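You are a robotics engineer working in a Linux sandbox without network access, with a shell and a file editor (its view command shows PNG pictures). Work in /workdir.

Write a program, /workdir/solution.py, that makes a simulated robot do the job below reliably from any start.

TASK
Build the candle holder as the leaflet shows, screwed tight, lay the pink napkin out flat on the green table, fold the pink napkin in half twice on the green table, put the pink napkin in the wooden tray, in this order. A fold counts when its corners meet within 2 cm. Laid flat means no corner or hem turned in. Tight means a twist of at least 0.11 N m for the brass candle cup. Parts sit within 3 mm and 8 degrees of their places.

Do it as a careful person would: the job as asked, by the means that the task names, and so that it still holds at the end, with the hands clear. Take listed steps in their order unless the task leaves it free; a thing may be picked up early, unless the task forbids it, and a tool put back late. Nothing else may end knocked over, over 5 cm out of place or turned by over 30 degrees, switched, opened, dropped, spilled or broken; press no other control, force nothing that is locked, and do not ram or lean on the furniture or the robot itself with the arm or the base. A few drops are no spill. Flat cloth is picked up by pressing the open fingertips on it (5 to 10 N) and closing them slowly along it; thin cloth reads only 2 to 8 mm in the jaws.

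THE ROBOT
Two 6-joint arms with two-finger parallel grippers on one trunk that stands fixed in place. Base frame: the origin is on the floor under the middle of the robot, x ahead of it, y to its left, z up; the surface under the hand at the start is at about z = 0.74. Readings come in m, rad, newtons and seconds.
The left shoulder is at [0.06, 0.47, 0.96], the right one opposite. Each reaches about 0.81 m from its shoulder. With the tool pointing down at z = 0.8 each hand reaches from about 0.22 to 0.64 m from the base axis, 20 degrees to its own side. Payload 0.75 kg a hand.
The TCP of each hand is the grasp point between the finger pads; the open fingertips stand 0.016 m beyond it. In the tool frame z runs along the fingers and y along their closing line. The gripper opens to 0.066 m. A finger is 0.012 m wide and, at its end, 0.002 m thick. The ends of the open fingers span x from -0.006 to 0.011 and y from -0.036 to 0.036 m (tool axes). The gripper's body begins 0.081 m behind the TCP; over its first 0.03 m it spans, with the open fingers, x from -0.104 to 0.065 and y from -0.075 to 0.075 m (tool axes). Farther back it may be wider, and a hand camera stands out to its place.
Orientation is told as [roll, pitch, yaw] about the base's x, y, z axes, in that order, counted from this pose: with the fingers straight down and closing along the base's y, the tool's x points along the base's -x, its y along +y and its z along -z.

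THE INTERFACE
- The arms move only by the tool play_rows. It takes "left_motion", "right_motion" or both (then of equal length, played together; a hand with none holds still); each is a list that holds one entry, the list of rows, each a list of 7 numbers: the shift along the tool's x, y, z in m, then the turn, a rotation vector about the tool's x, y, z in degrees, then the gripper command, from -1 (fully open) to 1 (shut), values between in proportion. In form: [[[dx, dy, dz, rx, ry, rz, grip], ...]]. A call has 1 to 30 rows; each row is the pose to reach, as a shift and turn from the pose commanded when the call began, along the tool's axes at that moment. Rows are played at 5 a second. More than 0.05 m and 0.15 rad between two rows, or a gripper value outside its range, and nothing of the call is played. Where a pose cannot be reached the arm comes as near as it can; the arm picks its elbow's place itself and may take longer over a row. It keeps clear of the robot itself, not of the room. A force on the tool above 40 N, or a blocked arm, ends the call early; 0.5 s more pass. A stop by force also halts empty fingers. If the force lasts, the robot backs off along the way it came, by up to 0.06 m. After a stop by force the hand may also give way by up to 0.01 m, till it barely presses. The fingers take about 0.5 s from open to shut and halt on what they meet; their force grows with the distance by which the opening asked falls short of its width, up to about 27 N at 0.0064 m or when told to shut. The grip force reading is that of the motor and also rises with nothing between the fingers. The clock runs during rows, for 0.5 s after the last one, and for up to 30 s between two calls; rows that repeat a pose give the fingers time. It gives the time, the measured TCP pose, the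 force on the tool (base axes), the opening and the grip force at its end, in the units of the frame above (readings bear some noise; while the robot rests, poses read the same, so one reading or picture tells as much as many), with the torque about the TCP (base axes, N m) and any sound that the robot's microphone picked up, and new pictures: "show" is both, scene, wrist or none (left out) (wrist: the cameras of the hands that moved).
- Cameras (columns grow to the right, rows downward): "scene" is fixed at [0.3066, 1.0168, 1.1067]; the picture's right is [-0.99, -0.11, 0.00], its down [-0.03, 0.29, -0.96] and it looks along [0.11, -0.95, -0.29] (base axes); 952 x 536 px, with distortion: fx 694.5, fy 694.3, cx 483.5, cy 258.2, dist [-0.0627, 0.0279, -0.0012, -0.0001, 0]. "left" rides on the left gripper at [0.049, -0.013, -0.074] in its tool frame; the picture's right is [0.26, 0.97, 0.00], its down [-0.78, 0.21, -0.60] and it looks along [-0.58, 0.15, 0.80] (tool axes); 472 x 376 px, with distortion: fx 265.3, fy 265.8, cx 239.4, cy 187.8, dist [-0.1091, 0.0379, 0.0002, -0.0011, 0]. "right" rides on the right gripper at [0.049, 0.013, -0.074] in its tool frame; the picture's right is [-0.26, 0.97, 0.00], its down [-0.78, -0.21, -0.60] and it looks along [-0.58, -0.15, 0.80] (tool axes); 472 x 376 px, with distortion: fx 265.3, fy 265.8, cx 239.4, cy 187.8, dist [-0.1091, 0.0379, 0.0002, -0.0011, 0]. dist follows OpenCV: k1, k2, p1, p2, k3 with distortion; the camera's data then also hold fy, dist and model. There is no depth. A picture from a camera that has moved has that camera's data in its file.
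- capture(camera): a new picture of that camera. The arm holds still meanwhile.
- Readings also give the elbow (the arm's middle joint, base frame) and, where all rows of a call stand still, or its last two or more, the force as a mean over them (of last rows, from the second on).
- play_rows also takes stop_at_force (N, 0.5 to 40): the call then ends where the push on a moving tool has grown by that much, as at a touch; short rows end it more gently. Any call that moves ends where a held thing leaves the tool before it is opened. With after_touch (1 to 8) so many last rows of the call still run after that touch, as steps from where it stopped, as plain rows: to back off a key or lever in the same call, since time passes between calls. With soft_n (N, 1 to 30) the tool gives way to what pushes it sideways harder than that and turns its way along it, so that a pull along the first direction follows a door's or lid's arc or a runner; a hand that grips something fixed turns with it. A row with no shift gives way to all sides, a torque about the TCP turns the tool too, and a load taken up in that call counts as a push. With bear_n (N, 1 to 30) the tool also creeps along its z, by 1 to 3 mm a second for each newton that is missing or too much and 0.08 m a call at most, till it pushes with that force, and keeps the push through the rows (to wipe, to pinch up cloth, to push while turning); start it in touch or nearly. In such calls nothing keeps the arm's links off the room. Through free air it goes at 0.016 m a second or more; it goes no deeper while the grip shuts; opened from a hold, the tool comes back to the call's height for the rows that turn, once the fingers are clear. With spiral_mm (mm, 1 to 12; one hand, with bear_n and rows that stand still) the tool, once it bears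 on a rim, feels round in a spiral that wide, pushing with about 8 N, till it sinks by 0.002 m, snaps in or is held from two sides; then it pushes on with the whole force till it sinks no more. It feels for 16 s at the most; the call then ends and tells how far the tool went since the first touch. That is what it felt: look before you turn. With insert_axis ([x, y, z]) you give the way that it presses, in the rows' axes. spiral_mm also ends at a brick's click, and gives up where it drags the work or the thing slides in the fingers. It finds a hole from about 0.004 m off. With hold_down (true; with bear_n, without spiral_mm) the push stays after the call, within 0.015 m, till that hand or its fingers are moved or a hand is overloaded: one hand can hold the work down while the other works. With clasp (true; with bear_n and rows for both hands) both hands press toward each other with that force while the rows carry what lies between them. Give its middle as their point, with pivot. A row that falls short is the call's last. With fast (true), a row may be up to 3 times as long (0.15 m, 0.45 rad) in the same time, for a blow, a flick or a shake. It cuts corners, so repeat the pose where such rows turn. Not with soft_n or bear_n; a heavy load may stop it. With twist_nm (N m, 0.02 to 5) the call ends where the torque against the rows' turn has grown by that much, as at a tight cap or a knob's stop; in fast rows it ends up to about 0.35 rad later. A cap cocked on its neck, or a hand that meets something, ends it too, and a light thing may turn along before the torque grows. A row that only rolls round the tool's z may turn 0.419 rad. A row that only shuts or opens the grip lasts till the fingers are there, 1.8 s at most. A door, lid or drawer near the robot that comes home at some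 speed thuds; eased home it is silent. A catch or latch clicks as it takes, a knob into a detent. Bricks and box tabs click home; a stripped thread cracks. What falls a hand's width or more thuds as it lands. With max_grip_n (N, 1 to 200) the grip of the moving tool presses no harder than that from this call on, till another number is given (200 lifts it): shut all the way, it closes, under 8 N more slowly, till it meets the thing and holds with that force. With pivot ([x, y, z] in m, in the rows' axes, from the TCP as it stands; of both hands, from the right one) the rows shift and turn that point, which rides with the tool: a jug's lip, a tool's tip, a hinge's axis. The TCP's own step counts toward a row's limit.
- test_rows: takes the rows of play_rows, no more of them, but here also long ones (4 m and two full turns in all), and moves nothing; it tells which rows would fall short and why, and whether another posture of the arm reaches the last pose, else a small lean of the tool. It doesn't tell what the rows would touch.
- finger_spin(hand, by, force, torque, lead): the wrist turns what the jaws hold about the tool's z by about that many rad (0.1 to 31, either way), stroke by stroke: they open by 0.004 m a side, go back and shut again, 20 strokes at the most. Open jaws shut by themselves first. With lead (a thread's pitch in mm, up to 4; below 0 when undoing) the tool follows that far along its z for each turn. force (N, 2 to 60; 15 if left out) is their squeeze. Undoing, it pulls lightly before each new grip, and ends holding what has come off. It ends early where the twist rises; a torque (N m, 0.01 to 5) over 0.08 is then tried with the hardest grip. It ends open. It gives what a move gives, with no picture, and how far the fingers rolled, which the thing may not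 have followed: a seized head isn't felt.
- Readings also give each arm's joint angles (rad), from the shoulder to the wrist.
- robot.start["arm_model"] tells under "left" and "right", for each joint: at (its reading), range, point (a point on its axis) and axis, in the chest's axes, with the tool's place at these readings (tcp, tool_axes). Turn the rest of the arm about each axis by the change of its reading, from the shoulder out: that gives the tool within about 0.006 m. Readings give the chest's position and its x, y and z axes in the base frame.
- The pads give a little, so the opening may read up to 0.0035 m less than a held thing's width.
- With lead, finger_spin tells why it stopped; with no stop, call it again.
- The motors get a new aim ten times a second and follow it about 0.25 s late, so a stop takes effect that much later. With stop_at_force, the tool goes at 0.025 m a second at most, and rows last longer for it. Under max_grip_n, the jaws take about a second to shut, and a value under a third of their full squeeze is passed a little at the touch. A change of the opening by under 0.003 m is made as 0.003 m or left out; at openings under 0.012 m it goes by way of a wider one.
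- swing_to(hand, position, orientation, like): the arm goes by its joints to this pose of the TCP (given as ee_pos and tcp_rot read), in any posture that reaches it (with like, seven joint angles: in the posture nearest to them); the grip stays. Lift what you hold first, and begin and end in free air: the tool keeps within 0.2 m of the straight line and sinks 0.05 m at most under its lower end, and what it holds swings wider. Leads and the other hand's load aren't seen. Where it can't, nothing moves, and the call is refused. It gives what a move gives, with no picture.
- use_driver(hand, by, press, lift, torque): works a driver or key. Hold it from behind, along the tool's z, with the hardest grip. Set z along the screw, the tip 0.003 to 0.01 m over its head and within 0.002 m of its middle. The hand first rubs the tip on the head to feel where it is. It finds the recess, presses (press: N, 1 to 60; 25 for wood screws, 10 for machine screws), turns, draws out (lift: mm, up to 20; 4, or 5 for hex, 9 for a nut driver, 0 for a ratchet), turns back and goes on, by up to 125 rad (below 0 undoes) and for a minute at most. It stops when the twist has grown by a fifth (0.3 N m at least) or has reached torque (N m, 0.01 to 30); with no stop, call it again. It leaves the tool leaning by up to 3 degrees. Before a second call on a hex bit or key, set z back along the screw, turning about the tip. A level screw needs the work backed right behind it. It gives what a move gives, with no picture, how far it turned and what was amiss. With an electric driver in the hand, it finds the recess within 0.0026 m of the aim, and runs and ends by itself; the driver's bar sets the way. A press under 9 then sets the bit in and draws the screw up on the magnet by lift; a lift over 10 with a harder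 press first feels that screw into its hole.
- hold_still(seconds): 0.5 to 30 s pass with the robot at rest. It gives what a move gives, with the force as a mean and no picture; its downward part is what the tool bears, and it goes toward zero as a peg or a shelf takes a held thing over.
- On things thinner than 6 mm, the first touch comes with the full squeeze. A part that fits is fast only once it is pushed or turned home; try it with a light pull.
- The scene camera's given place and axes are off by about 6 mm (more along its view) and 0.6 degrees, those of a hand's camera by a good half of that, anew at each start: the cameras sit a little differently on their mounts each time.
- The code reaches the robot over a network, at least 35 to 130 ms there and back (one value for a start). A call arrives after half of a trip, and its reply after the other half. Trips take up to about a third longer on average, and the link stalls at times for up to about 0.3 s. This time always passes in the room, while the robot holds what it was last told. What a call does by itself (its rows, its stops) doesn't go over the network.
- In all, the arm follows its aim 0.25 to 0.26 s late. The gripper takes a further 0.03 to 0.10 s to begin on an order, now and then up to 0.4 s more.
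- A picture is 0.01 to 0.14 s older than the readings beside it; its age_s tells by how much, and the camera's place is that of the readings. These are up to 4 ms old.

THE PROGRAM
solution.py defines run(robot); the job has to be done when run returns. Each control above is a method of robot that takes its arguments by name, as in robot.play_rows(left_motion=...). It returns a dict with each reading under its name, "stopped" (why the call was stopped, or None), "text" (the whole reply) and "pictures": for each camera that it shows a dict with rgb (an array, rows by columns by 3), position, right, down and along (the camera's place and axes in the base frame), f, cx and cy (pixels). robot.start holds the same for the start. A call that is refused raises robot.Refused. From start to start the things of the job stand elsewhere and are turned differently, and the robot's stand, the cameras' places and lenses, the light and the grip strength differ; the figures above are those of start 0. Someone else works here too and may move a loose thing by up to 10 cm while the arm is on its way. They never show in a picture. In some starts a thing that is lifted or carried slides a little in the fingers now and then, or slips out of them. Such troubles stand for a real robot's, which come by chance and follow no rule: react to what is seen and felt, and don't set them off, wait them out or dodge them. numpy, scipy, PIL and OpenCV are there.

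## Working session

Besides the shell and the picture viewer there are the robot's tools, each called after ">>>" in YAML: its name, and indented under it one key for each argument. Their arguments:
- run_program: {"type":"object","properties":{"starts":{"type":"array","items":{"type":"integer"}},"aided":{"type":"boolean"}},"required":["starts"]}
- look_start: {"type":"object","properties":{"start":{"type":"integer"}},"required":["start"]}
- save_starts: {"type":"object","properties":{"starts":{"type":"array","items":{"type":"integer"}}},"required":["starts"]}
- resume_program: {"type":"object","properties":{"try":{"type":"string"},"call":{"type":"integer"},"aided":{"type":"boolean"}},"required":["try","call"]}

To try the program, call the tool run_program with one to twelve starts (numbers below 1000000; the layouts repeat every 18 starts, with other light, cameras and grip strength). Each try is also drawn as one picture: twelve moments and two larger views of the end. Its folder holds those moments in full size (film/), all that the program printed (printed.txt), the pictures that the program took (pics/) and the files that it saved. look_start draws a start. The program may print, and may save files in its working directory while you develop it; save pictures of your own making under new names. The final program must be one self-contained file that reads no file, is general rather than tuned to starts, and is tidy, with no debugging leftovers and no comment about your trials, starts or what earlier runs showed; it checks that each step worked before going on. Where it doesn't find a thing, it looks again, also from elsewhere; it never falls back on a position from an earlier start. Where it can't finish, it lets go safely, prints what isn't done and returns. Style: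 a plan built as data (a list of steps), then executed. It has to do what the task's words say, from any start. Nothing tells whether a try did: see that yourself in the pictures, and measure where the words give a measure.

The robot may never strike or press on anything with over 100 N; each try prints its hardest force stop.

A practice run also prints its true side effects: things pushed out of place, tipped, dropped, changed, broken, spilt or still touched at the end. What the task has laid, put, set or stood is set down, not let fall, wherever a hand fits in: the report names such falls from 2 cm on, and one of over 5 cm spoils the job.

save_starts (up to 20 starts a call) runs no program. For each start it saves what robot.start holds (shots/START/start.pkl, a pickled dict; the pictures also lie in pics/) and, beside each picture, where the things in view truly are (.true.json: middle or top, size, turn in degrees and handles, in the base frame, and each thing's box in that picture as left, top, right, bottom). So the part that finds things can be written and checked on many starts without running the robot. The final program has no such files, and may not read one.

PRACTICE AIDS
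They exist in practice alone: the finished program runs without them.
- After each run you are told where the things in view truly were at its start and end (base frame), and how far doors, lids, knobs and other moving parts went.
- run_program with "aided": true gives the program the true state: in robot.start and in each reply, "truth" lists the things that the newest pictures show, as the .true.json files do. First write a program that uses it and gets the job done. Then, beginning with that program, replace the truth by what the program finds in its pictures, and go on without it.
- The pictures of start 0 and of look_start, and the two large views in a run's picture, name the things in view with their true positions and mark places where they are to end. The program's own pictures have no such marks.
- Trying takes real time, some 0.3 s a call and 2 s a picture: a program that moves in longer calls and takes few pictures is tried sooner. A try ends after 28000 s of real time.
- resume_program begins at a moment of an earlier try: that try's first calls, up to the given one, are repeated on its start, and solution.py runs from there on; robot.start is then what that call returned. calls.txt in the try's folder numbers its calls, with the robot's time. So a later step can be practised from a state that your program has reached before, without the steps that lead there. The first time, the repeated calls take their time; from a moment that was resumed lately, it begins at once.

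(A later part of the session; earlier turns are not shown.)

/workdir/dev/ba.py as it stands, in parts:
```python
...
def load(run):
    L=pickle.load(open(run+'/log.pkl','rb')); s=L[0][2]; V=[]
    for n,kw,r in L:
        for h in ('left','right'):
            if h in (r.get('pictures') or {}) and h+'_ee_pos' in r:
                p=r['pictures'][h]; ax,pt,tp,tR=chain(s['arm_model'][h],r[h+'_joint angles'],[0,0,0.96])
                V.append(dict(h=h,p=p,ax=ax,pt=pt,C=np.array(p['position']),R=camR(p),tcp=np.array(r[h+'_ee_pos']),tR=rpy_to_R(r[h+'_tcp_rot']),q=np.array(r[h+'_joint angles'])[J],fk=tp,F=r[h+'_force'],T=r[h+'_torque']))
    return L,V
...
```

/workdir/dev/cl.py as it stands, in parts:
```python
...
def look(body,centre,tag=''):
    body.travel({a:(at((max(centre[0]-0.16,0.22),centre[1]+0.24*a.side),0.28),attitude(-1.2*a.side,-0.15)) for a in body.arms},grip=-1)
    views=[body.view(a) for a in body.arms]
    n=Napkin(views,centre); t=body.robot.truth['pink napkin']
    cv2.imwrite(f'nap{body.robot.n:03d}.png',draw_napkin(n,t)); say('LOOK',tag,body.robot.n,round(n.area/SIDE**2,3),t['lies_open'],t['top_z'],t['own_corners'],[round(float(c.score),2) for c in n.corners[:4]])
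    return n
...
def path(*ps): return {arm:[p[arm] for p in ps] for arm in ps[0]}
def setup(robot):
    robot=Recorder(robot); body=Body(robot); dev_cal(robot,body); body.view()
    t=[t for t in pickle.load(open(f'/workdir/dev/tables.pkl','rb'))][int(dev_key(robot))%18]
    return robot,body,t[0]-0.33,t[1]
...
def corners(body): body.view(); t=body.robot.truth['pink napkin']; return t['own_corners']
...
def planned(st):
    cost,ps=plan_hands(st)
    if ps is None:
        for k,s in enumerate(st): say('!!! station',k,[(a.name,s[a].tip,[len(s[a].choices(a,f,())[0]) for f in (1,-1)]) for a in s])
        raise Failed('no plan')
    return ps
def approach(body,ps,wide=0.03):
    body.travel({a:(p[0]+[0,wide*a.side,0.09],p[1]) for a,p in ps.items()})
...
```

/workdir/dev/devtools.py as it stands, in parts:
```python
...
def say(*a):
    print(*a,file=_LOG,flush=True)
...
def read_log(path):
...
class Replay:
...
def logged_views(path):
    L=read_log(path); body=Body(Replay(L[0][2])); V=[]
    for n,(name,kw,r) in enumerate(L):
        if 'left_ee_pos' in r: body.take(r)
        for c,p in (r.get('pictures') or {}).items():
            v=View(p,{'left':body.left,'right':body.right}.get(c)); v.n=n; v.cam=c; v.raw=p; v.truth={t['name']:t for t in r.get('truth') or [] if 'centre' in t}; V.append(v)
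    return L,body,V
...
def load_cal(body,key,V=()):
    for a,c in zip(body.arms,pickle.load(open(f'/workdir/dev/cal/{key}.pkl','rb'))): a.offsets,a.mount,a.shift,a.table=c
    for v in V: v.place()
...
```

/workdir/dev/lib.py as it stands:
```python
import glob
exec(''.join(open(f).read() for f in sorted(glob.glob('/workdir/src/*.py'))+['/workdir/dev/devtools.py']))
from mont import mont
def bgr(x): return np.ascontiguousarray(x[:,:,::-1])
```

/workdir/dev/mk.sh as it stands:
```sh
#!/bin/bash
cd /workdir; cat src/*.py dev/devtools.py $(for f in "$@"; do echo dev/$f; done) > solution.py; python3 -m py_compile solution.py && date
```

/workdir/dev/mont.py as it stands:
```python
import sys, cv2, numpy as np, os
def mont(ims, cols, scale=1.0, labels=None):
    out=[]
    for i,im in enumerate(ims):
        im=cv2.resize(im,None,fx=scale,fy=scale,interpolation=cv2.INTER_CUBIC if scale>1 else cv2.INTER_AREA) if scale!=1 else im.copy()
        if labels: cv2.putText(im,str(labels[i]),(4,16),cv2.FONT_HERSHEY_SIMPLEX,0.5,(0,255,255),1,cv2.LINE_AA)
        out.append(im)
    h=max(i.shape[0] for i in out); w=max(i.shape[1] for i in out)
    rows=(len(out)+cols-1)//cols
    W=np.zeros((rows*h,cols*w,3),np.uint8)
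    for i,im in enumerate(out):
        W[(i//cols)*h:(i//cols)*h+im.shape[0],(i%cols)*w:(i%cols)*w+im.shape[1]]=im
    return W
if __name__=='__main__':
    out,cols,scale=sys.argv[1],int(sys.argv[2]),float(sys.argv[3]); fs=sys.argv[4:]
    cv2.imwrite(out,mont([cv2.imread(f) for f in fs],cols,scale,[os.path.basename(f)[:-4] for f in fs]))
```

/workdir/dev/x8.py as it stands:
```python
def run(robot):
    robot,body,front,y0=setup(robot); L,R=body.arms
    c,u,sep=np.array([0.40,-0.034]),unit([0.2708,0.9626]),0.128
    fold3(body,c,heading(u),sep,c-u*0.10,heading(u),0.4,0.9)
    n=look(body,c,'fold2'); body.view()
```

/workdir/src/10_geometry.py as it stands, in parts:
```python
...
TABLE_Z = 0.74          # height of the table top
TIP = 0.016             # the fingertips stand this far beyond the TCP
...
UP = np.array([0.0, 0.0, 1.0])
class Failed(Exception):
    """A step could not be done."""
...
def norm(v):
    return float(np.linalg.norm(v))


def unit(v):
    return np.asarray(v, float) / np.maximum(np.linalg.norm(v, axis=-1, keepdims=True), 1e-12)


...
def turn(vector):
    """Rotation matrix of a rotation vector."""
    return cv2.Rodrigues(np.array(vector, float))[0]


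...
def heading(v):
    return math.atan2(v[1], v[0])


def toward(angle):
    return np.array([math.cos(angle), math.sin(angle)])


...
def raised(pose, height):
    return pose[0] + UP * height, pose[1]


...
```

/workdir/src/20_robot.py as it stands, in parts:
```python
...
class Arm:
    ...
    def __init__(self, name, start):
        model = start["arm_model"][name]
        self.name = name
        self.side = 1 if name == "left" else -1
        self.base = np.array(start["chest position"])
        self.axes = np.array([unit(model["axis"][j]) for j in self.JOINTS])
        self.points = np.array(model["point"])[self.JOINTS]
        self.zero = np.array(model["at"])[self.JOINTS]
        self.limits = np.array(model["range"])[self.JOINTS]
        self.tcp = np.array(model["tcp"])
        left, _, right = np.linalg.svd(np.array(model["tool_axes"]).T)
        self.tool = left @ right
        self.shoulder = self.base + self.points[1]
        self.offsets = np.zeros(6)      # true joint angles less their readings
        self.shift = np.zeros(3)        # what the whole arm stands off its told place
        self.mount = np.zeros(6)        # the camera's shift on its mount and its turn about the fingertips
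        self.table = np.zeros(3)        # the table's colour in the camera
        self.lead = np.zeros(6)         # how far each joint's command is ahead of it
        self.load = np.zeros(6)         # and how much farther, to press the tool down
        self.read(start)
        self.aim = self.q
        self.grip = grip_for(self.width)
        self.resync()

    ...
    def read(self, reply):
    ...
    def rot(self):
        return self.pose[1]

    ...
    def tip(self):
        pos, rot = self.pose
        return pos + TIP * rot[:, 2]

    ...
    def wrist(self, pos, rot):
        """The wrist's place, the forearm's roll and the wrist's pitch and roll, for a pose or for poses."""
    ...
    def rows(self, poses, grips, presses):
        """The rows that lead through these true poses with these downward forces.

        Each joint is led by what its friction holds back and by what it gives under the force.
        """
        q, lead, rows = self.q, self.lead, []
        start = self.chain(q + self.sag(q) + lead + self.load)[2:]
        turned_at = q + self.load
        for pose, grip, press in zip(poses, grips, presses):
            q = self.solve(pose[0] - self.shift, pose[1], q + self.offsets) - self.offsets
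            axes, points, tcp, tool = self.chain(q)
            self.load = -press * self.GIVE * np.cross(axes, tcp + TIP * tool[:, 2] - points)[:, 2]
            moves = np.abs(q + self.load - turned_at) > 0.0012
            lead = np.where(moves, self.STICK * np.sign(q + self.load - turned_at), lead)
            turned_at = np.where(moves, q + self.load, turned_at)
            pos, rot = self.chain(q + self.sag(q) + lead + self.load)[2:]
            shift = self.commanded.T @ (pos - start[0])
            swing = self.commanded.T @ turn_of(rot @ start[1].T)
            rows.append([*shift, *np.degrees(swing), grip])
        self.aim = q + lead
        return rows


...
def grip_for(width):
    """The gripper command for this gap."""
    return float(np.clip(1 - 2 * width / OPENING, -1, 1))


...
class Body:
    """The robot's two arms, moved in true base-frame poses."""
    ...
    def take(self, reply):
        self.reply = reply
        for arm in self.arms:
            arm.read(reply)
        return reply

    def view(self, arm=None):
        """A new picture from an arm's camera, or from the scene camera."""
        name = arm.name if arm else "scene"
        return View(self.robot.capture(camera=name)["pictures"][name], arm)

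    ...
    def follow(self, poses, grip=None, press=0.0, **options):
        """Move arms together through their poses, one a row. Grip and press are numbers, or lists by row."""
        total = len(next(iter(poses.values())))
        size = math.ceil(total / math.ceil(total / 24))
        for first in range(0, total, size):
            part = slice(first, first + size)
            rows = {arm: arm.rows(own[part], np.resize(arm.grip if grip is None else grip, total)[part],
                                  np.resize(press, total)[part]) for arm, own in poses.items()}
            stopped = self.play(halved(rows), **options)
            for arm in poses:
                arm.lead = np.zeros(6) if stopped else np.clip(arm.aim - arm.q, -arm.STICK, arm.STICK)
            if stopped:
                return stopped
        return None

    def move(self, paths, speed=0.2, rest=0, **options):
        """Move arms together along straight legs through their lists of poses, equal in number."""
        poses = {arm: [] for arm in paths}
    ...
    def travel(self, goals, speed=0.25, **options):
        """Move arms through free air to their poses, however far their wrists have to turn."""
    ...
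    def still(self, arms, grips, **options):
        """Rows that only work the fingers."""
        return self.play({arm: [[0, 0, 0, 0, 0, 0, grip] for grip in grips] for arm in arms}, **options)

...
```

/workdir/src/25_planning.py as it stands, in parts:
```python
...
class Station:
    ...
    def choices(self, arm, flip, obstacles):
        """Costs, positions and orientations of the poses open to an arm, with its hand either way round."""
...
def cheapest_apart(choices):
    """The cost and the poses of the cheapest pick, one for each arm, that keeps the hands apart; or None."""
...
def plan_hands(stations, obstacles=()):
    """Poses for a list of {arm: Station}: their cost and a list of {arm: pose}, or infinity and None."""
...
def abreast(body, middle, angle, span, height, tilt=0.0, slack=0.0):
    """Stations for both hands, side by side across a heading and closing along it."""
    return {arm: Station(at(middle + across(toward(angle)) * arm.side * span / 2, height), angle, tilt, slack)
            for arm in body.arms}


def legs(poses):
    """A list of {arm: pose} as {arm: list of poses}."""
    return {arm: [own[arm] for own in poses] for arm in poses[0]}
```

```bash
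cd /workdir; grep -hE '^(PINCH|W |LOOK)' runs/025_start11/dev.txt | cut -c1-200; python3 - <<'P'
import sys; sys.path.insert(0,'/workdir/dev')
from lib import *
L=read_log(glob.glob('/workdir/runs/025*')[0]); ims=[]
for n in range(2,len(L)):
    for c,p in (L[n][2].get('pictures') or {}).items():
        im=bgr(p['rgb']); ims.append(cv2.resize(im[110:290,380:606],(472,376),interpolation=cv2.INTER_CUBIC) if c=='scene' else im)
cv2.imwrite('v/a.png',mont(ims[3:],4,0.7))
P
```

```text
PINCH level left 0.33 -0.21 [-4.4  7.4 17.2]
PINCH level right 0.02 0.02 [-6.9 -7.8 19.3]
PINCH level left -0.47 0.21 [ 3.1 -8.3 12.2]
PINCH level right -0.03 0.02 [-5.9 -7.6 18.9]
PINCH level left -0.24 0.03 [-5.2  7.6 18.7]
PINCH level right -0.06 0.02 [-5.9 -7.1 18.9]
PINCH level left 0.4 -0.34 [-4.9  6.6 16.3]
PINCH level right -0.03 0.02 [-6.4 -6.5 18. ]
W before [[0.517, 0.092, 0.747], [0.442, -0.208, 0.742], [0.437, -0.213, 0.741], [0.519, 0.104, 0.741]]
W closed [[0.51, 0.069, 0.745], [0.448, -0.18, 0.742], [0.443, -0.189, 0.741], [0.512, 0.084, 0.741]]
PINCH left w 0.0065 0.0023 off [ 0.0025 -0.     -0.0003]
PINCH right w 0.0053 0.0027 off [0.     0.0008 0.0019]
W relief [[0.51, 0.067, 0.745], [0.447, -0.179, 0.742], [0.441, -0.188, 0.741], [0.511, 0.085, 0.741]]
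W up [[0.513, 0.058, 0.745], [0.442, -0.182, 0.742], [0.437, -0.192, 0.741], [0.514, 0.08, 0.741]] [0.0023, 0.0027]
W 0.0023 0.0027 [[0.513, 0.069, 0.78], [0.513, 0.034, 0.776], [0.508, 0.041, 0.752], [0.505, 0.07, 0.753]]
W [[0.485, 0.009, 0.743], [0.495, -0.014, 0.741], [0.498, 0.011, 0.741], [0.488, 0.023, 0.741]]
W [[0.48, -0.029, 0.746], [0.487, -0.044, 0.741], [0.488, -0.019, 0.741], [0.477, -0.007, 0.741]]
LOOK fold2 29 0.254 0.27 0.76 [[0.48, -0.029, 0.746], [0.487, -0.044, 0.741], [0.487, -0.019, 0.741], [0.477, -0.007, 0.741]] [0.58, 0.49, 0.21, 0.14]
```

View /workdir/v/a.png

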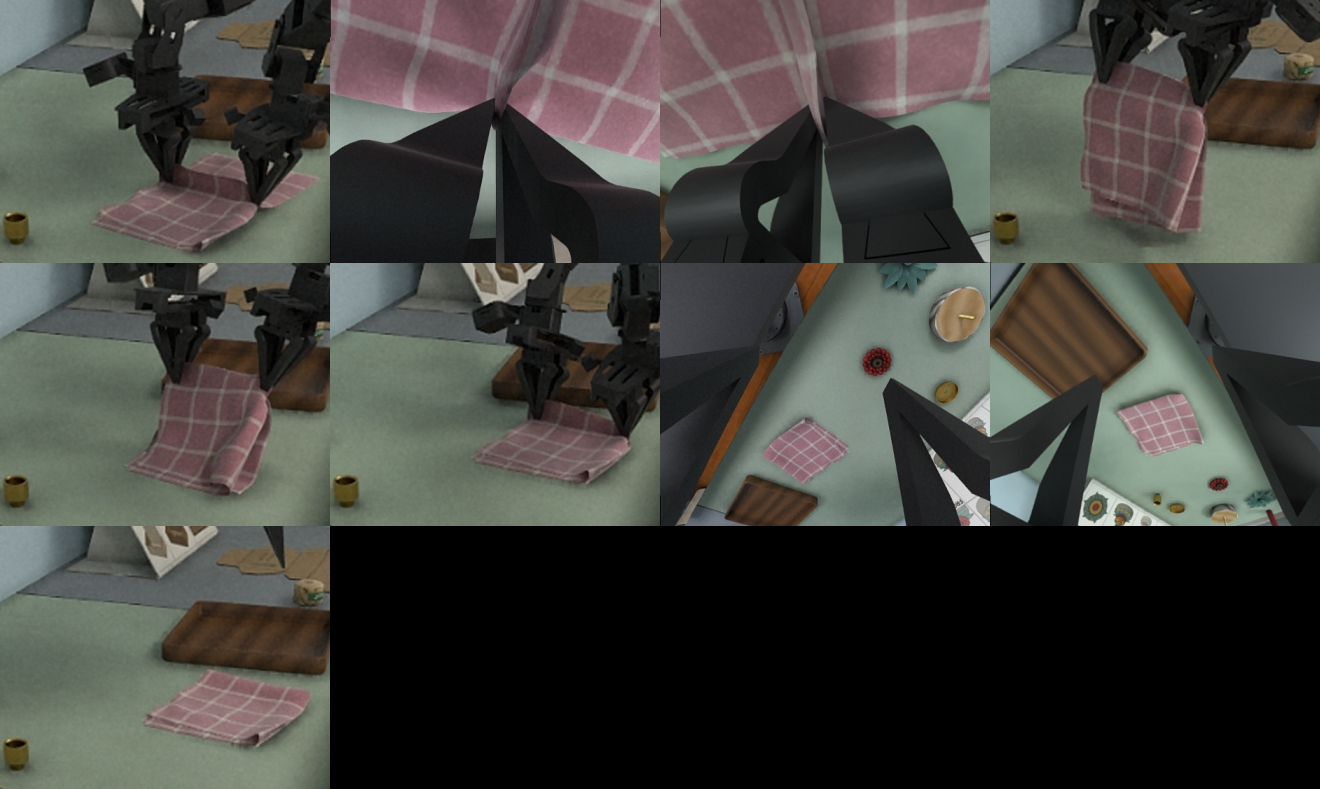

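```bash
cd /workdir; cat >> dev/cl.py <<'E'
def pinch3(body,ps,gap=0.066,force=10,step=0.005,watch=True,stop=0.026,rise=0.007):
    ps=dict(ps)
    body.move({a:[raised(p,0.02)] for a,p in ps.items()},grip=grip_for(gap))
    body.move({a:[raised(p,0.007)] for a,p in ps.items()},speed=0.04)
    body.follow({a:[raised(p,0.003),p,p,p] for a,p in ps.items()},press=[0,0,force/2,force])
    for k in range(2):
        off={}
        for a,p in ps.items():
            ax=unit(np.cross(p[1][:,1],UP)); T=a.torque@ax; say('PINCH level',a.name,round(T,2),round(math.degrees(math.asin(a.rot[2,1])),2),a.force)
            if abs(T)>0.35:
                sw=turn(ax*np.clip(T,-0.45,0.45)*0.008); tip=p[0]+TIP*p[1][:,2]; ps[a]=off[a]=(tip+sw@(p[0]-tip),sw@p[1])
        if not off or k==1: break
        body.follow({a:[p] for a,p in off.items()},press=force)
    body.still(ps,[grip_for(x) for x in np.r_[np.arange(gap-step,stop+0.002,-step),stop]])
    w0={a:a.width for a in ps}
    if watch: say('W closed',corners(body))
    body.follow({a:[p,raised(p,rise/2),raised(p,rise),raised(p,rise)] for a,p in ps.items()},press=[force/3,0,0,0])
    if watch: say('W risen',corners(body),[round(a.tip[2]-TABLE_Z,4) for a in ps])
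    body.still(ps,[grip_for(x) for x in (0.02,0.014,0)])
    for a,p in ps.items(): aim=p[0]+TIP*p[1][:,2]; say('PINCH',a.name,'w',w0[a],a.width,'off',a.tip-aim)
    if watch:
        say('W shut',corners(body)); body.move({a:[raised(p,0.025)] for a,p in ps.items()},speed=0.05); say('W up',corners(body),[a.width for a in ps])
def fold3(body,c,a0,sep,e,a1,tl,slack,gap=0.066,force=10,run=0.13,tail=0.08,hang=0.145,**kw):
    A=lambda *a:abreast(body,*a); nn=toward(a1)
    st=[A(c,a0,sep,0.001),A(c,a0,sep,hang+0.03,0,0.9),A(e+nn*(run+tail),a1,sep,hang+0.025,0,0.9),A(e+nn*(run+tail-0.01),a1,sep,hang+0.01,0,0.9),A(e+nn*tail,a1,sep,hang-0.04,tl/2,0.9),A(e,a1,sep,0.012,tl,slack)]
    ps=planned(st); say('W tilt',[round(math.asin(-p[1][:2,2]@nn),2) for p in ps[-1].values()])
    approach(body,ps[0],0.08)
    pinch3(body,ps[0],gap,force,**kw)
    body.move(legs([{a:raised(p,0.03) for a,p in ps[0].items()}]+ps[1:3]),speed=0.12,grip=1,rest=3); say('W',body.left.width,body.right.width,corners(body))
    body.move(legs(ps[3:5]),speed=0.12); say('W',corners(body))
    body.move(legs(ps[5:]),speed=0.12); say('W',corners(body))
    body.still(body.arms,[0.4,0]); body.move({a:[(a.pos+np.r_[-nn*0.015,0.07],a.rot)] for a in body.arms},speed=0.1)
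    body.travel({a:(a.pos+[0,0.08*a.side,0.04],a.rot) for a in body.arms})
E
sed -i 's/0.4,0.9)/0.8,0.9)/' dev/x8.py
cat > dev/rep3.sh <<'E'
#!/bin/bash
cd /workdir; R=${1:-$(ls runs | tail -1)}; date; grep -hE '^(PINCH|W |LOOK|DRAG|!!)' runs/$R*/dev.txt | cut -c1-200; python3 - $R ${2:-0} <<'P'
import sys; sys.path.insert(0,'/workdir/dev')
from lib import *
d=glob.glob('/workdir/runs/'+sys.argv[1]+'*')[0]; L=read_log(d); ims=[]
for n in range(2,len(L)):
    for c,p in (L[n][2].get('pictures') or {}).items():
        if c=='scene': ims.append(cv2.resize(bgr(p['rgb'])[100:310,370:634],(472,376),interpolation=cv2.INTER_CUBIC))
ims+=[cv2.resize(cv2.imread(f)[150:450,112:488],(472,376),interpolation=cv2.INTER_CUBIC) for f in sorted(glob.glob(d+'/nap*.png'))]
cv2.imwrite('v/a.png',mont(ims[int(sys.argv[2]):],4,0.7))
P
E
chmod +x dev/rep3.sh; dev/mk.sh cl.py x8.py; python3 dev/fake.py 008_start11 38,39 | grep -E '!!!|W tilt'
```

```text
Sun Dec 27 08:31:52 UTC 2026
W tilt [0.1, -0.76]
```

>>> resume_program:
  try: "016_start11"
  call: 179
  aided: true

```text
start 11: the program ran to its end; ended at 321 s after 27 calls; force stops 0; side effects: none; picture: runs/026_start11/film.png
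truly, at the start (base frame, m): birch foot middle [0.439, 0.361, 0.769], turned 174.0 degrees; teal leaf collar middle [0.303, 0.368, 0.746], turned 88.0 degrees; red berry ring middle [0.379, 0.206, 0.746], turned 72.0 degrees; brass drip dish middle [0.559, 0.246, 0.745], turned 171.0 degrees; short red candle middle [0.303, 0.463, 0.777], turned 33.0 degrees; brass candle cup middle [0.573, 0.148, 0.755], turned 120.0 degrees; pink napkin middle [0.395, 0.024, 0.756], its own corners [[0.436, 0.031, 0.741], [0.473, -0.026, 0.748], [0.392, -0.087, 0.741], [0.309, 0.135, 0.741]], 31% lying open; green table top [0.555, 0.0, 0.74], turned -90.0 degrees; wooden tray top [0.422, -0.355, 0.745], turned -86.0 degrees; wooden tray middle [0.422, -0.355, 0.754], turned -86.0 degrees
truly, at the end (base frame, m): birch foot middle [0.439, 0.361, 0.769], turned 174.0 degrees; teal leaf collar middle [0.303, 0.368, 0.746], turned 88.0 degrees; red berry ring middle [0.379, 0.206, 0.746], turned 72.0 degrees; brass drip dish middle [0.559, 0.246, 0.745], turned 171.0 degrees; short red candle middle [0.303, 0.463, 0.777], turned 33.0 degrees; brass candle cup middle [0.573, 0.149, 0.755], turned 120.0 degrees; pink napkin middle [0.394, -0.077, 0.743], its own corners [[0.48, -0.03, 0.747], [0.493, -0.045, 0.741], [0.489, -0.012, 0.741], [0.477, -0.005, 0.741]], 28% lying open; green table top [0.555, 0.0, 0.74], turned -90.0 degrees; wooden tray top [0.422, -0.355, 0.745], turned -86.0 degrees; wooden tray middle [0.422, -0.355, 0.754], turned -86.0 degrees; twine roll middle [0.385, -0.6, 0.759], turned -90.0 degrees
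```

```bash
cd /workdir; dev/rep3.sh 026 1
```

```text
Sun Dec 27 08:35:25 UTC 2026
W tilt [0.1, -0.76]
PINCH level left -0.09 0.0 [-1.7  3.9 17.9]
PINCH level right -0.39 0.14 [ 0.3 -1.4 19.4]
PINCH level left -0.11 0.0 [-2.4  4.8 18.7]
PINCH level right -0.39 0.14 [ 7.6  5.1 18.7]
W closed [[0.51, 0.08, 0.744], [0.453, -0.184, 0.742], [0.451, -0.19, 0.741], [0.513, 0.087, 0.741]]
W risen [[0.51, 0.078, 0.744], [0.44, -0.187, 0.742], [0.438, -0.192, 0.741], [0.514, 0.086, 0.741]] [np.float64(0.0049), np.float64(0.0031)]
PINCH left w 0.0255 0.0027 off [-0.0013  0.0044  0.0022]
PINCH right w 0.0255 0.0034 off [-0.0032 -0.0004  0.003 ]
W shut [[0.506, 0.065, 0.744], [0.44, -0.18, 0.742], [0.43, -0.191, 0.741], [0.509, 0.082, 0.741]]
W up [[0.506, 0.06, 0.745], [0.439, -0.181, 0.742], [0.43, -0.192, 0.741], [0.509, 0.08, 0.741]] [0.0027, 0.0034]
W 0.0027 0.0034 [[0.523, 0.074, 0.801], [0.518, 0.05, 0.794], [0.523, 0.052, 0.773], [0.516, 0.071, 0.771]]
W [[0.484, -0.011, 0.742], [0.494, -0.035, 0.741], [0.495, 0.006, 0.741], [0.484, 0.014, 0.741]]
W [[0.479, -0.031, 0.747], [0.492, -0.046, 0.741], [0.489, -0.014, 0.741], [0.477, -0.005, 0.741]]
LOOK fold2 26 0.261 0.28 0.757 [[0.48, -0.03, 0.747], [0.493, -0.045, 0.741], [0.489, -0.012, 0.741], [0.477, -0.005, 0.741]] [0.68, 0.43, 0.29, 0.24]
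```

View /workdir/v/a.png

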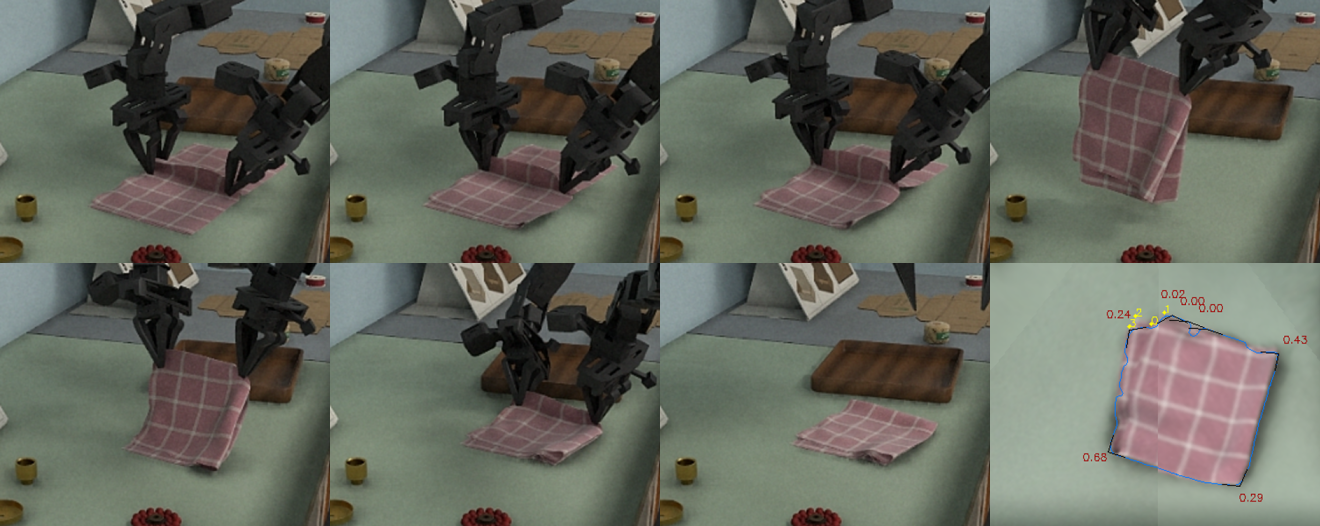

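```bash
cd /workdir; cat > dev/x8.py <<'E'
def run(robot):
    robot,body,front,y0=setup(robot); L,R=body.arms
    c,u,sep=np.array([0.40,-0.034]),unit([0.2708,0.9626]),0.128
    fold3(body,c,heading(u),sep,np.array([0.32,-0.04]),0,0.8,0.3,hang=0.15,stop=0.024,rise=0.014,tail=0.09)
    n=look(body,c,'fold2'); body.view()
E
sed -i 's/A(c,a0,sep,hang+0.03,0,0.9),A(e+nn/A(c,a0,sep,hang+0.03,0,0.9),A((c+e+nn*(run+tail))\/2,(a0+a1)\/2,sep,hang+0.03,0,0.9),A(e+nn/; s/+ps\[1:3\]),speed=0.12,grip=1,rest=3); say(.W.,body.left.width,body.right.width,corners(body))$/+ps[1:-3]),speed=0.12,grip=1,rest=3); say("W",body.left.width,body.right.width,corners(body))/; s/legs(ps\[3:5\])/legs(ps[-3:-1])/; s/legs(ps\[5:\])/legs(ps[-1:])/' dev/cl.py; dev/mk.sh cl.py x8.py; python3 dev/fake.py 008_start11 38,39 | grep -E '!!!|W tilt'; tail -12 dev/cl.py
```

```text
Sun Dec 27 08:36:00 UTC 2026
!!! station 0 [('left', array([ 0.3384, -0.0167,  0.741 ]), [5, 8]), ('right', array([ 0.4616, -0.0513,  0.741 ]), [13, 13])]
!!! station 1 [('left', array([ 0.3384, -0.0167,  0.92  ]), [100, 122]), ('right', array([ 0.4616, -0.0513,  0.92  ]), [112, 117])]
!!! station 2 [('left', array([0.4314, 0.014 , 0.92  ]), [62, 89]), ('right', array([ 0.5086, -0.088 ,  0.92  ]), [114, 115])]
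!!! station 3 [('left', array([0.54 , 0.024, 0.915]), [60, 62]), ('right', array([ 0.54 , -0.104,  0.915]), [97, 92])]
!!! station 4 [('left', array([0.53 , 0.024, 0.9  ]), [65, 73]), ('right', array([ 0.53 , -0.104,  0.9  ]), [104, 96])]
!!! station 5 [('left', array([0.41 , 0.024, 0.85 ]), [81, 104]), ('right', array([ 0.41 , -0.104,  0.85 ]), [148, 118])]
!!! station 6 [('left', array([0.32 , 0.024, 0.752]), [2, 9]), ('right', array([ 0.32 , -0.104,  0.752]), [12, 3])]
        say('W shut',corners(body)); body.move({a:[raised(p,0.025)] for a,p in ps.items()},speed=0.05); say('W up',corners(body),[a.width for a in ps])
def fold3(body,c,a0,sep,e,a1,tl,slack,gap=0.066,force=10,run=0.13,tail=0.08,hang=0.145,**kw):
    A=lambda *a:abreast(body,*a); nn=toward(a1)
    st=[A(c,a0,sep,0.001),A(c,a0,sep,hang+0.03,0,0.9),A((c+e+nn*(run+tail))/2,(a0+a1)/2,sep,hang+0.03,0,0.9),A(e+nn*(run+tail),a1,sep,hang+0.025,0,0.9),A(e+nn*(run+tail-0.01),a1,sep,hang+0.01,0,0.9),A(e+nn*tail,a1,sep,hang-0.04,tl/2,0.9),A(e,a1,sep,0.012,tl,slack)]
    ps=planned(st); say('W tilt',[round(math.asin(-p[1][:2,2]@nn),2) for p in ps[-1].values()])
    approach(body,ps[0],0.08)
    pinch3(body,ps[0],gap,force,**kw)
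    body.move(legs([{a:raised(p,0.03) for a,p in ps[0].items()}]+ps[1:-3]),speed=0.12,grip=1,rest=3); say("W",body.left.width,body.right.width,corners(body))
    body.move(legs(ps[-3:-1]),speed=0.12); say('W',corners(body))
    body.move(legs(ps[-1:]),speed=0.12); say('W',corners(body))
    body.still(body.arms,[0.4,0]); body.move({a:[(a.pos+np.r_[-nn*0.015,0.07],a.rot)] for a in body.arms},speed=0.1)
    body.travel({a:(a.pos+[0,0.08*a.side,0.04],a.rot) for a in body.arms})Traceback (most recent call last):
  File "/workdir/dev/fake.py", line 58, in <module>
    run_(Fake())
    ~~~~^^^^^^^^
  File "<string>", line 1257, in run_
  File "<string>", line 1246, in fold3
  File "<string>", line 1125, in planned
Failed: no plan
```

```bash
cd /workdir; sed -i 's/np.array(\[0.32,-0.04\])/np.array([0.37,-0.06])/; s/tail=0.09/tail=0.08,run=0.12/' dev/x8.py; dev/mk.sh cl.py x8.py; python3 dev/fake.py 008_start11 38,39 2>&1 | grep -E '!!!|W tilt|Error'
```

```text
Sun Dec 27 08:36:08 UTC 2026
!!! station 0 [('left', array([ 0.3384, -0.0167,  0.741 ]), [5, 8]), ('right', array([ 0.4616, -0.0513,  0.741 ]), [13, 13])]
!!! station 1 [('left', array([ 0.3384, -0.0167,  0.92  ]), [100, 122]), ('right', array([ 0.4616, -0.0513,  0.92  ]), [112, 117])]
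!!! station 2 [('left', array([0.4464, 0.004 , 0.92  ]), [57, 81]), ('right', array([ 0.5236, -0.098 ,  0.92  ]), [105, 104])]
!!! station 3 [('left', array([0.57 , 0.004, 0.915]), [44, 42]), ('right', array([ 0.57 , -0.124,  0.915]), [87, 85])]
!!! station 4 [('left', array([0.56 , 0.004, 0.9  ]), [44, 47]), ('right', array([ 0.56 , -0.124,  0.9  ]), [92, 90])]
!!! station 5 [('left', array([0.45 , 0.004, 0.85 ]), [76, 90]), ('right', array([ 0.45 , -0.124,  0.85 ]), [147, 123])]
!!! station 6 [('left', array([0.37 , 0.004, 0.752]), [3, 15]), ('right', array([ 0.37 , -0.124,  0.752]), [27, 6])]
```

```bash
cd /workdir; cat >> dev/cl.py <<'E'
def planned(st,obstacles=()):
    cost,ps=plan_hands(st,obstacles)
    if ps is None:
        arms=list(st[0])
        for flips in itertools.product((1,-1),repeat=len(arms)):
            picks=[cheapest_apart([s[a].choices(a,f,obstacles) for a,f in zip(arms,flips)]) for s in st]
            say('!!! flips',flips,[[round(a.wrist(*p)[5],1) for a,p in zip(arms,k[1])] if k else None for k in picks])
        raise Failed('no plan')
    return ps
E
dev/mk.sh cl.py x8.py; python3 dev/fake.py 008_start11 38,39 2>&1 | grep -E '!!!|W tilt|Error' | sed 's/np.float64//g'
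```

```text
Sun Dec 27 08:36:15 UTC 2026
!!! flips (1, 1) [None, [(2.1), (-2.1)], [(-2.9), (-1.6)], [(-2.2), (-1.1)], [(-2.1), (-1.0)], [(-2.5), (-0.8)], None]
!!! flips (1, -1) [[(2.2), (1.1)], [(2.3), (1.0)], [(-2.8), (1.5)], [(-2.2), (2.0)], [(-2.1), (2.2)], [(-2.7), (2.6)], [(2.8), (-2.4)]]
!!! flips (-1, 1) [None, [(-1.5), (-2.1)], [(0.1), (-1.6)], [(1.1), (-1.2)], [(1.2), (-1.0)], [(1.2), (-0.8)], None]
!!! flips (-1, -1) [[(-1.6), (1.1)], [(-0.9), (0.9)], [(0.1), (1.5)], [(0.9), (2.0)], [(1.0), (2.2)], [(0.5), (1.6)], None]
```

```bash
cd /workdir; sed -i 's/0,0.8,0.3,hang/0,0.7,0.45,hang/' dev/x8.py; dev/mk.sh cl.py x8.py; python3 dev/fake.py 008_start11 38,39 2>&1 | grep -E '!!!|W tilt|Error' | sed 's/np.float64//g'
```

```text
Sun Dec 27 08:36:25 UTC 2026
!!! flips (1, 1) [None, [(2.1), (-2.1)], [(-2.9), (-1.6)], [(-2.2), (-1.1)], [(-2.1), (-1.0)], [(-2.5), (-0.9)], None]
!!! flips (1, -1) [[(2.2), (1.1)], [(2.3), (1.0)], [(-2.8), (1.5)], [(-2.2), (2.0)], [(-2.1), (2.2)], [(-2.6), (2.5)], [(2.6), (-2.5)]]
!!! flips (-1, 1) [None, [(-1.5), (-2.1)], [(0.1), (-1.6)], [(1.1), (-1.2)], [(1.2), (-1.0)], [(1.2), (-0.9)], None]
!!! flips (-1, -1) [[(-1.6), (1.1)], [(-0.9), (0.9)], [(0.1), (1.5)], [(0.9), (2.0)], [(1.0), (2.2)], [(0.7), (2.2)], [(0.7), (-2.5)]]
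```

```bash
cd /workdir; cat > dev/x8.py <<'E'
def run(robot):
    robot,body,front,y0=setup(robot); L,R=body.arms
    c,u,sep=np.array([0.40,-0.034]),unit([0.2708,0.9626]),0.128
    fold3(body,c,heading(u),sep,c-u*0.11,heading(u),0.5,0.9,hang=0.15,stop=0.024,rise=0.014,tail=0.10)
    n=look(body,c,'fold2'); body.view()
E
dev/mk.sh cl.py x8.py; python3 dev/fake.py 008_start11 38,39 2>&1 | grep -E '!!!|W tilt|Error' | sed 's/np.float64//g'
```

```text
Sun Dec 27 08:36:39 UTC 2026
W tilt [0.25, -0.5]
```

>>> resume_program:
  try: "016_start11"
  call: 179
  aided: true

```text
start 11: the program ran to its end; ended at 324 s after 27 calls; force stops 0; side effects: none; picture: runs/027_start11/film.png
truly, at the start (base frame, m): birch foot middle [0.439, 0.361, 0.769], turned 174.0 degrees; teal leaf collar middle [0.303, 0.368, 0.746], turned 88.0 degrees; red berry ring middle [0.379, 0.206, 0.746], turned 72.0 degrees; brass drip dish middle [0.559, 0.246, 0.745], turned 171.0 degrees; short red candle middle [0.303, 0.463, 0.777], turned 33.0 degrees; brass candle cup middle [0.573, 0.148, 0.755], turned 120.0 degrees; pink napkin middle [0.395, 0.024, 0.756], its own corners [[0.436, 0.031, 0.741], [0.473, -0.026, 0.748], [0.392, -0.087, 0.741], [0.309, 0.135, 0.741]], 31% lying open; green table top [0.555, 0.0, 0.74], turned -90.0 degrees; wooden tray top [0.422, -0.355, 0.745], turned -86.0 degrees; wooden tray middle [0.422, -0.355, 0.754], turned -86.0 degrees
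truly, at the end (base frame, m): birch foot middle [0.439, 0.361, 0.769], turned 174.0 degrees; teal leaf collar middle [0.303, 0.368, 0.746], turned 88.0 degrees; red berry ring middle [0.379, 0.206, 0.746], turned 72.0 degrees; brass drip dish middle [0.559, 0.246, 0.745], turned 171.0 degrees; short red candle middle [0.303, 0.463, 0.777], turned 33.0 degrees; brass candle cup middle [0.573, 0.149, 0.755], turned 120.0 degrees; pink napkin middle [0.386, -0.091, 0.743], its own corners [[0.472, -0.041, 0.747], [0.478, -0.048, 0.741], [0.474, -0.021, 0.741], [0.468, -0.016, 0.741]], 27% lying open; green table top [0.555, 0.0, 0.74], turned -90.0 degrees; wooden tray top [0.422, -0.355, 0.745], turned -86.0 degrees; wooden tray middle [0.422, -0.355, 0.754], turned -86.0 degrees; twine roll middle [0.385, -0.6, 0.759], turned -90.0 degrees
```

```bash
cd /workdir; dev/rep3.sh 027 1
```

```text
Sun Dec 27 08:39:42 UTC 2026
W tilt [0.25, -0.5]
PINCH level left 0.06 -0.22 [ 1.6 -2.4 16.2]
PINCH level right 0.35 -0.15 [-6.  -8.2 17.4]
PINCH level left 0.05 -0.22 [ 1.9 -1.6 16.8]
PINCH level right -0.26 0.14 [ 5.2  3.4 14.6]
W closed [[0.506, 0.08, 0.743], [0.447, -0.185, 0.743], [0.445, -0.191, 0.741], [0.509, 0.088, 0.741]]
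W risen [[0.509, 0.075, 0.743], [0.444, -0.187, 0.743], [0.442, -0.193, 0.741], [0.511, 0.084, 0.741]] [np.float64(0.0045), np.float64(0.0037)]
PINCH left w 0.0236 0.0049 off [-0.0019  0.0009  0.0071]
PINCH right w 0.0232 0.0034 off [-0.0037 -0.0002  0.0043]
W shut [[0.509, 0.064, 0.745], [0.451, -0.179, 0.742], [0.442, -0.193, 0.741], [0.512, 0.079, 0.741]]
W up [[0.507, 0.061, 0.746], [0.449, -0.176, 0.742], [0.441, -0.191, 0.741], [0.509, 0.079, 0.741]] [0.0023, 0.0034]
W 0.0023 0.0034 [[0.528, 0.078, 0.805], [0.527, 0.05, 0.8], [0.521, 0.054, 0.777], [0.52, 0.074, 0.776]]
W [[0.487, -0.012, 0.742], [0.489, -0.022, 0.741], [0.49, 0.008, 0.741], [0.486, 0.014, 0.741]]
W [[0.473, -0.041, 0.747], [0.478, -0.048, 0.741], [0.474, -0.021, 0.741], [0.469, -0.016, 0.741]]
LOOK fold2 26 0.254 0.27 0.769 [[0.472, -0.041, 0.747], [0.478, -0.048, 0.741], [0.474, -0.021, 0.741], [0.468, -0.016, 0.741]] [0.54, 0.54, 0.48, 0.4]
```

View /workdir/v/a.png

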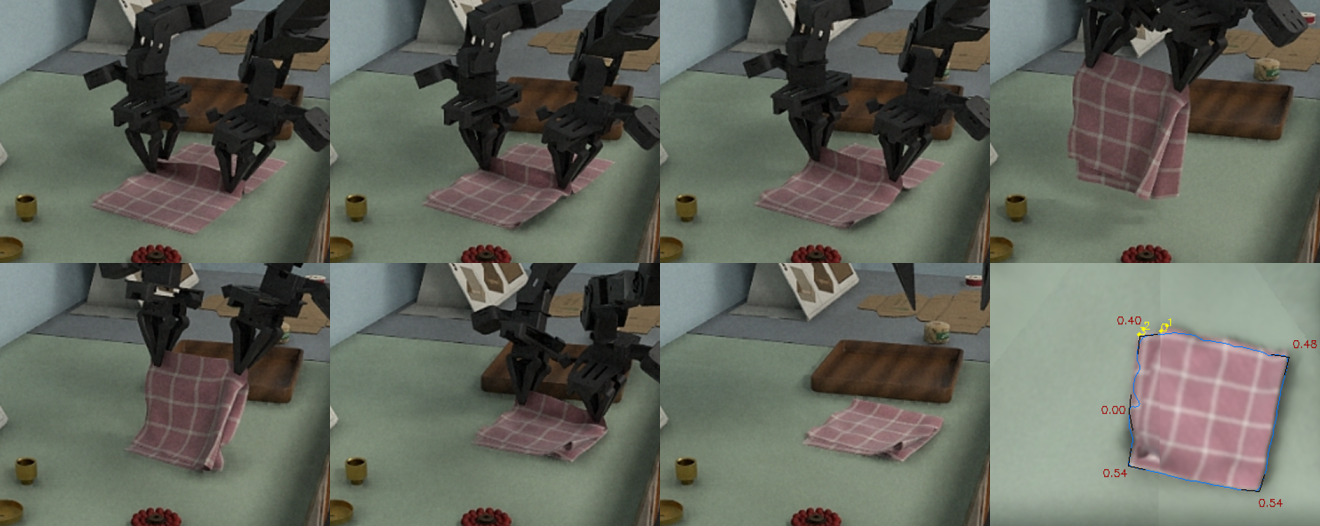

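```bash
cd /workdir; python3 - <<'P'
import sys; sys.path.insert(0,'/workdir/dev')
from lib import *
L,body,V=logged_views(glob.glob('/workdir/runs/027*')[0]); S=[v for v in V if v.cam=='scene']; print([v.n for v in S])
ims=[]
for v,(x,y) in ((S[2],(430,200)),(S[3],(430,200)),(S[5],(410,125))):
    im=bgr(v.rgb)[y:y+150,x:x+130]; ims.append(cv2.resize(np.clip((im/255.)**0.75*290,0,255).astype(np.uint8),None,fx=3.4,fy=3.4,interpolation=cv2.INTER_LANCZOS4))
cv2.imwrite('v/a.png',mont(ims,3,1))
body=Body(Replay(L[0][2])); load_cal(body,11)
for n,(name,kw,r) in enumerate(L):
    if name=='play_rows' and 3<n<22:
        body.take(r); print(n,[((a.tip-[0,0,.74]).round(4),a.rot[:,2].round(2),a.width) for a in body.arms],round(norm(body.left.tip-body.right.tip),4))
P
```

```text
[1, 8, 10, 12, 14, 16, 18, 20, 27]
4 [(array([ 0.3371, -0.0193,  0.0076]), array([ 0.19, -0.06, -0.98]), 0.0657), (array([ 0.4685, -0.0523,  0.0094]), array([ 0.01,  0.  , -1.  ]), 0.0661)] 0.1355
5 [(array([ 0.3356, -0.0171,  0.0001]), array([ 0.19, -0.05, -0.98]), 0.0657), (array([ 0.4671, -0.0527,  0.0029]), array([ 0., -0., -1.]), 0.0657)] 0.1363
6 [(array([ 0.3357, -0.0171,  0.0001]), array([ 0.19, -0.05, -0.98]), 0.0657), (array([ 0.4672, -0.0527,  0.0029]), array([ 0.01,  0.  , -1.  ]), 0.0661)] 0.1362
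7 [(array([ 0.3351, -0.0182, -0.0001]), array([ 0.19, -0.05, -0.98]), 0.0236), (array([ 0.4644, -0.0512,  0.003 ]), array([ 0.  ,  0.01, -1.  ]), 0.0232)] 0.1335
9 [(array([ 0.3334, -0.0147,  0.0045]), array([ 0.19, -0.05, -0.98]), 0.0224), (array([ 0.4611, -0.0538,  0.0037]), array([-0.01, -0.01, -1.  ]), 0.0224)] 0.1335
11 [(array([ 0.3337, -0.015 ,  0.0075]), array([ 0.19, -0.05, -0.98]), 0.0049), (array([ 0.4608, -0.0523,  0.0053]), array([-0.01, -0.  , -1.  ]), 0.0034)] 0.1325
13 [(array([ 0.3328, -0.0124,  0.0188]), array([ 0.18, -0.04, -0.98]), 0.0023), (array([ 0.461 , -0.0522,  0.0215]), array([-0.01, -0.01, -1.  ]), 0.0034)] 0.1342
15 [(array([0.3675, 0.0997, 0.1755]), array([ 0.28, -0.08, -0.96]), 0.0023), (array([0.4995, 0.064 , 0.186 ]), array([ 0.26,  0.52, -0.81]), 0.0034)] 0.1371
17 [(array([ 0.3334, -0.0242,  0.1143]), array([ 0.26,  0.17, -0.95]), 0.0023), (array([ 0.4616, -0.0599,  0.1058]), array([ 0.07,  0.24, -0.97]), 0.0034)] 0.1333
19 [(array([ 0.3077, -0.1224,  0.0139]), array([ 0.04, -0.26, -0.96]), 0.0023), (array([ 0.437 , -0.1568,  0.0147]), array([ 0.04,  0.49, -0.87]), 0.0034)] 0.1338
21 [(array([ 0.3078, -0.1236,  0.0122]), array([ 0.04, -0.26, -0.96]), 0.0334), (array([ 0.4363, -0.1558,  0.015 ]), array([ 0.04,  0.49, -0.87]), 0.0334)] 0.1325
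```

View /workdir/v/a.png

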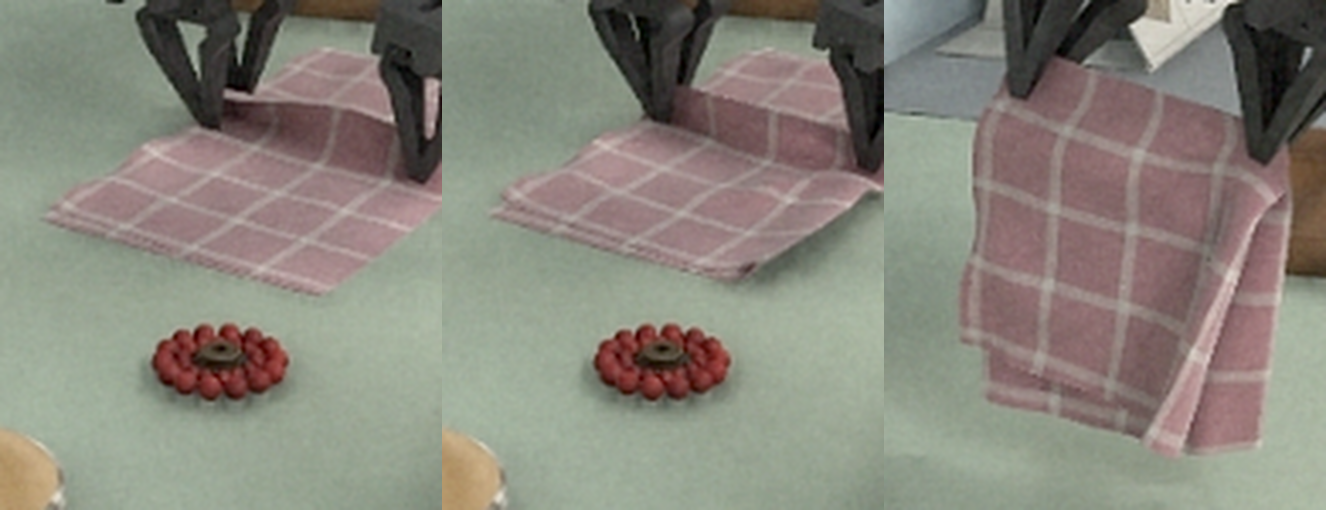

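```bash
cd /workdir; python3 - <<'P'
s=open('src/20_robot.py').read()
s=s.replace("""        self.load = np.zeros(6)         # and how much farther, to press the tool down
""","""        self.load = np.zeros(6)         # and how much farther, to press the tool down
        self.aim = np.zeros(6)          # the joint angles that the last row was meant to reach
""")
s=s.replace("""        self.read(start)
        self.aim = self.q
""","""        self.read(start)
""")
s=s.replace("""        Each joint is led by what its friction holds back and by what it gives under the force.
        \"\"\"
        q, lead, rows = self.q, self.lead, []
""","""        Each joint is led by what its friction holds back and by what it gives under the force. Rows count
        from the last command, which the readings give away only while the tool presses on nothing.
        \"\"\"
        q, lead, rows = self.aim if self.load.any() else self.q, self.lead, []
""")
s=s.replace("""        self.aim = q + lead
        return rows""","""        self.aim, self.lead = q, lead
        return rows""")
s=s.replace("""            for arm in poses:
                arm.lead = np.zeros(6) if stopped else np.clip(arm.aim - arm.q, -arm.STICK, arm.STICK)
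            if stopped:
                return stopped
""","""            for arm in poses:
                if stopped:
                    arm.lead, arm.load = np.zeros(6), np.zeros(6)
                elif not arm.load.any():
                    arm.lead = np.clip(arm.aim + arm.lead - arm.q, -arm.STICK, arm.STICK)
            if stopped:
                return stopped
""")
open('src/20_robot.py','w').write(s)
P
grep -n "\.aim" src/*.py | grep -v 20_robot
sed -i 's/hang=0.15,stop=0.024,rise=0.014/hang=0.15,stop=0.018,rise=0.018/' dev/x8.py; sed -i 's/body.move({a:\[raised(p,0.025)\] for a,p in ps.items()},speed=0.05); say(.W up/body.move({a:[raised(p,rise+0.02)] for a,p in ps.items()},speed=0.05); say('"'"'W up/; s/legs(\[{a:raised(p,0.03) for a,p in ps\[0\].items()}\]+ps\[1:-3\])/legs(ps[1:-3])/' dev/cl.py
dev/mk.sh cl.py x8.py; python3 dev/fake.py 008_start11 38,39 2>&1 | grep -E '!!!|W tilt|Error' | sed 's/np.float64//g'
```

```text
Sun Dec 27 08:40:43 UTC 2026
W tilt [0.25, -0.5]
```

>>> resume_program:
  try: "016_start11"
  call: 179
  aided: true

```text
start 11: the program ran to its end; ended at 329 s after 26 calls; force stops 0; side effects: none; picture: runs/028_start11/film.png
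truly, at the start (base frame, m): birch foot middle [0.439, 0.361, 0.769], turned 174.0 degrees; teal leaf collar middle [0.303, 0.368, 0.746], turned 88.0 degrees; red berry ring middle [0.379, 0.206, 0.746], turned 72.0 degrees; brass drip dish middle [0.559, 0.246, 0.745], turned 171.0 degrees; short red candle middle [0.303, 0.463, 0.777], turned 33.0 degrees; brass candle cup middle [0.573, 0.148, 0.755], turned 120.0 degrees; pink napkin middle [0.395, 0.024, 0.756], its own corners [[0.436, 0.031, 0.741], [0.473, -0.026, 0.748], [0.392, -0.087, 0.741], [0.309, 0.135, 0.741]], 31% lying open; green table top [0.555, 0.0, 0.74], turned -90.0 degrees; wooden tray top [0.422, -0.355, 0.745], turned -86.0 degrees; wooden tray middle [0.422, -0.355, 0.754], turned -86.0 degrees
truly, at the end (base frame, m): birch foot middle [0.439, 0.361, 0.769], turned 174.0 degrees; teal leaf collar middle [0.303, 0.368, 0.746], turned 88.0 degrees; red berry ring middle [0.379, 0.206, 0.746], turned 72.0 degrees; brass drip dish middle [0.559, 0.246, 0.745], turned 171.0 degrees; short red candle middle [0.303, 0.463, 0.777], turned 33.0 degrees; brass candle cup middle [0.573, 0.149, 0.755], turned 120.0 degrees; pink napkin middle [0.384, -0.086, 0.743], its own corners [[0.469, -0.03, 0.748], [0.476, -0.043, 0.741], [0.47, -0.015, 0.741], [0.465, -0.007, 0.741]], 27% lying open; green table top [0.555, 0.0, 0.74], turned -90.0 degrees; wooden tray top [0.422, -0.355, 0.745], turned -86.0 degrees; wooden tray middle [0.422, -0.355, 0.754], turned -86.0 degrees; twine roll middle [0.385, -0.6, 0.759], turned -90.0 degrees
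```

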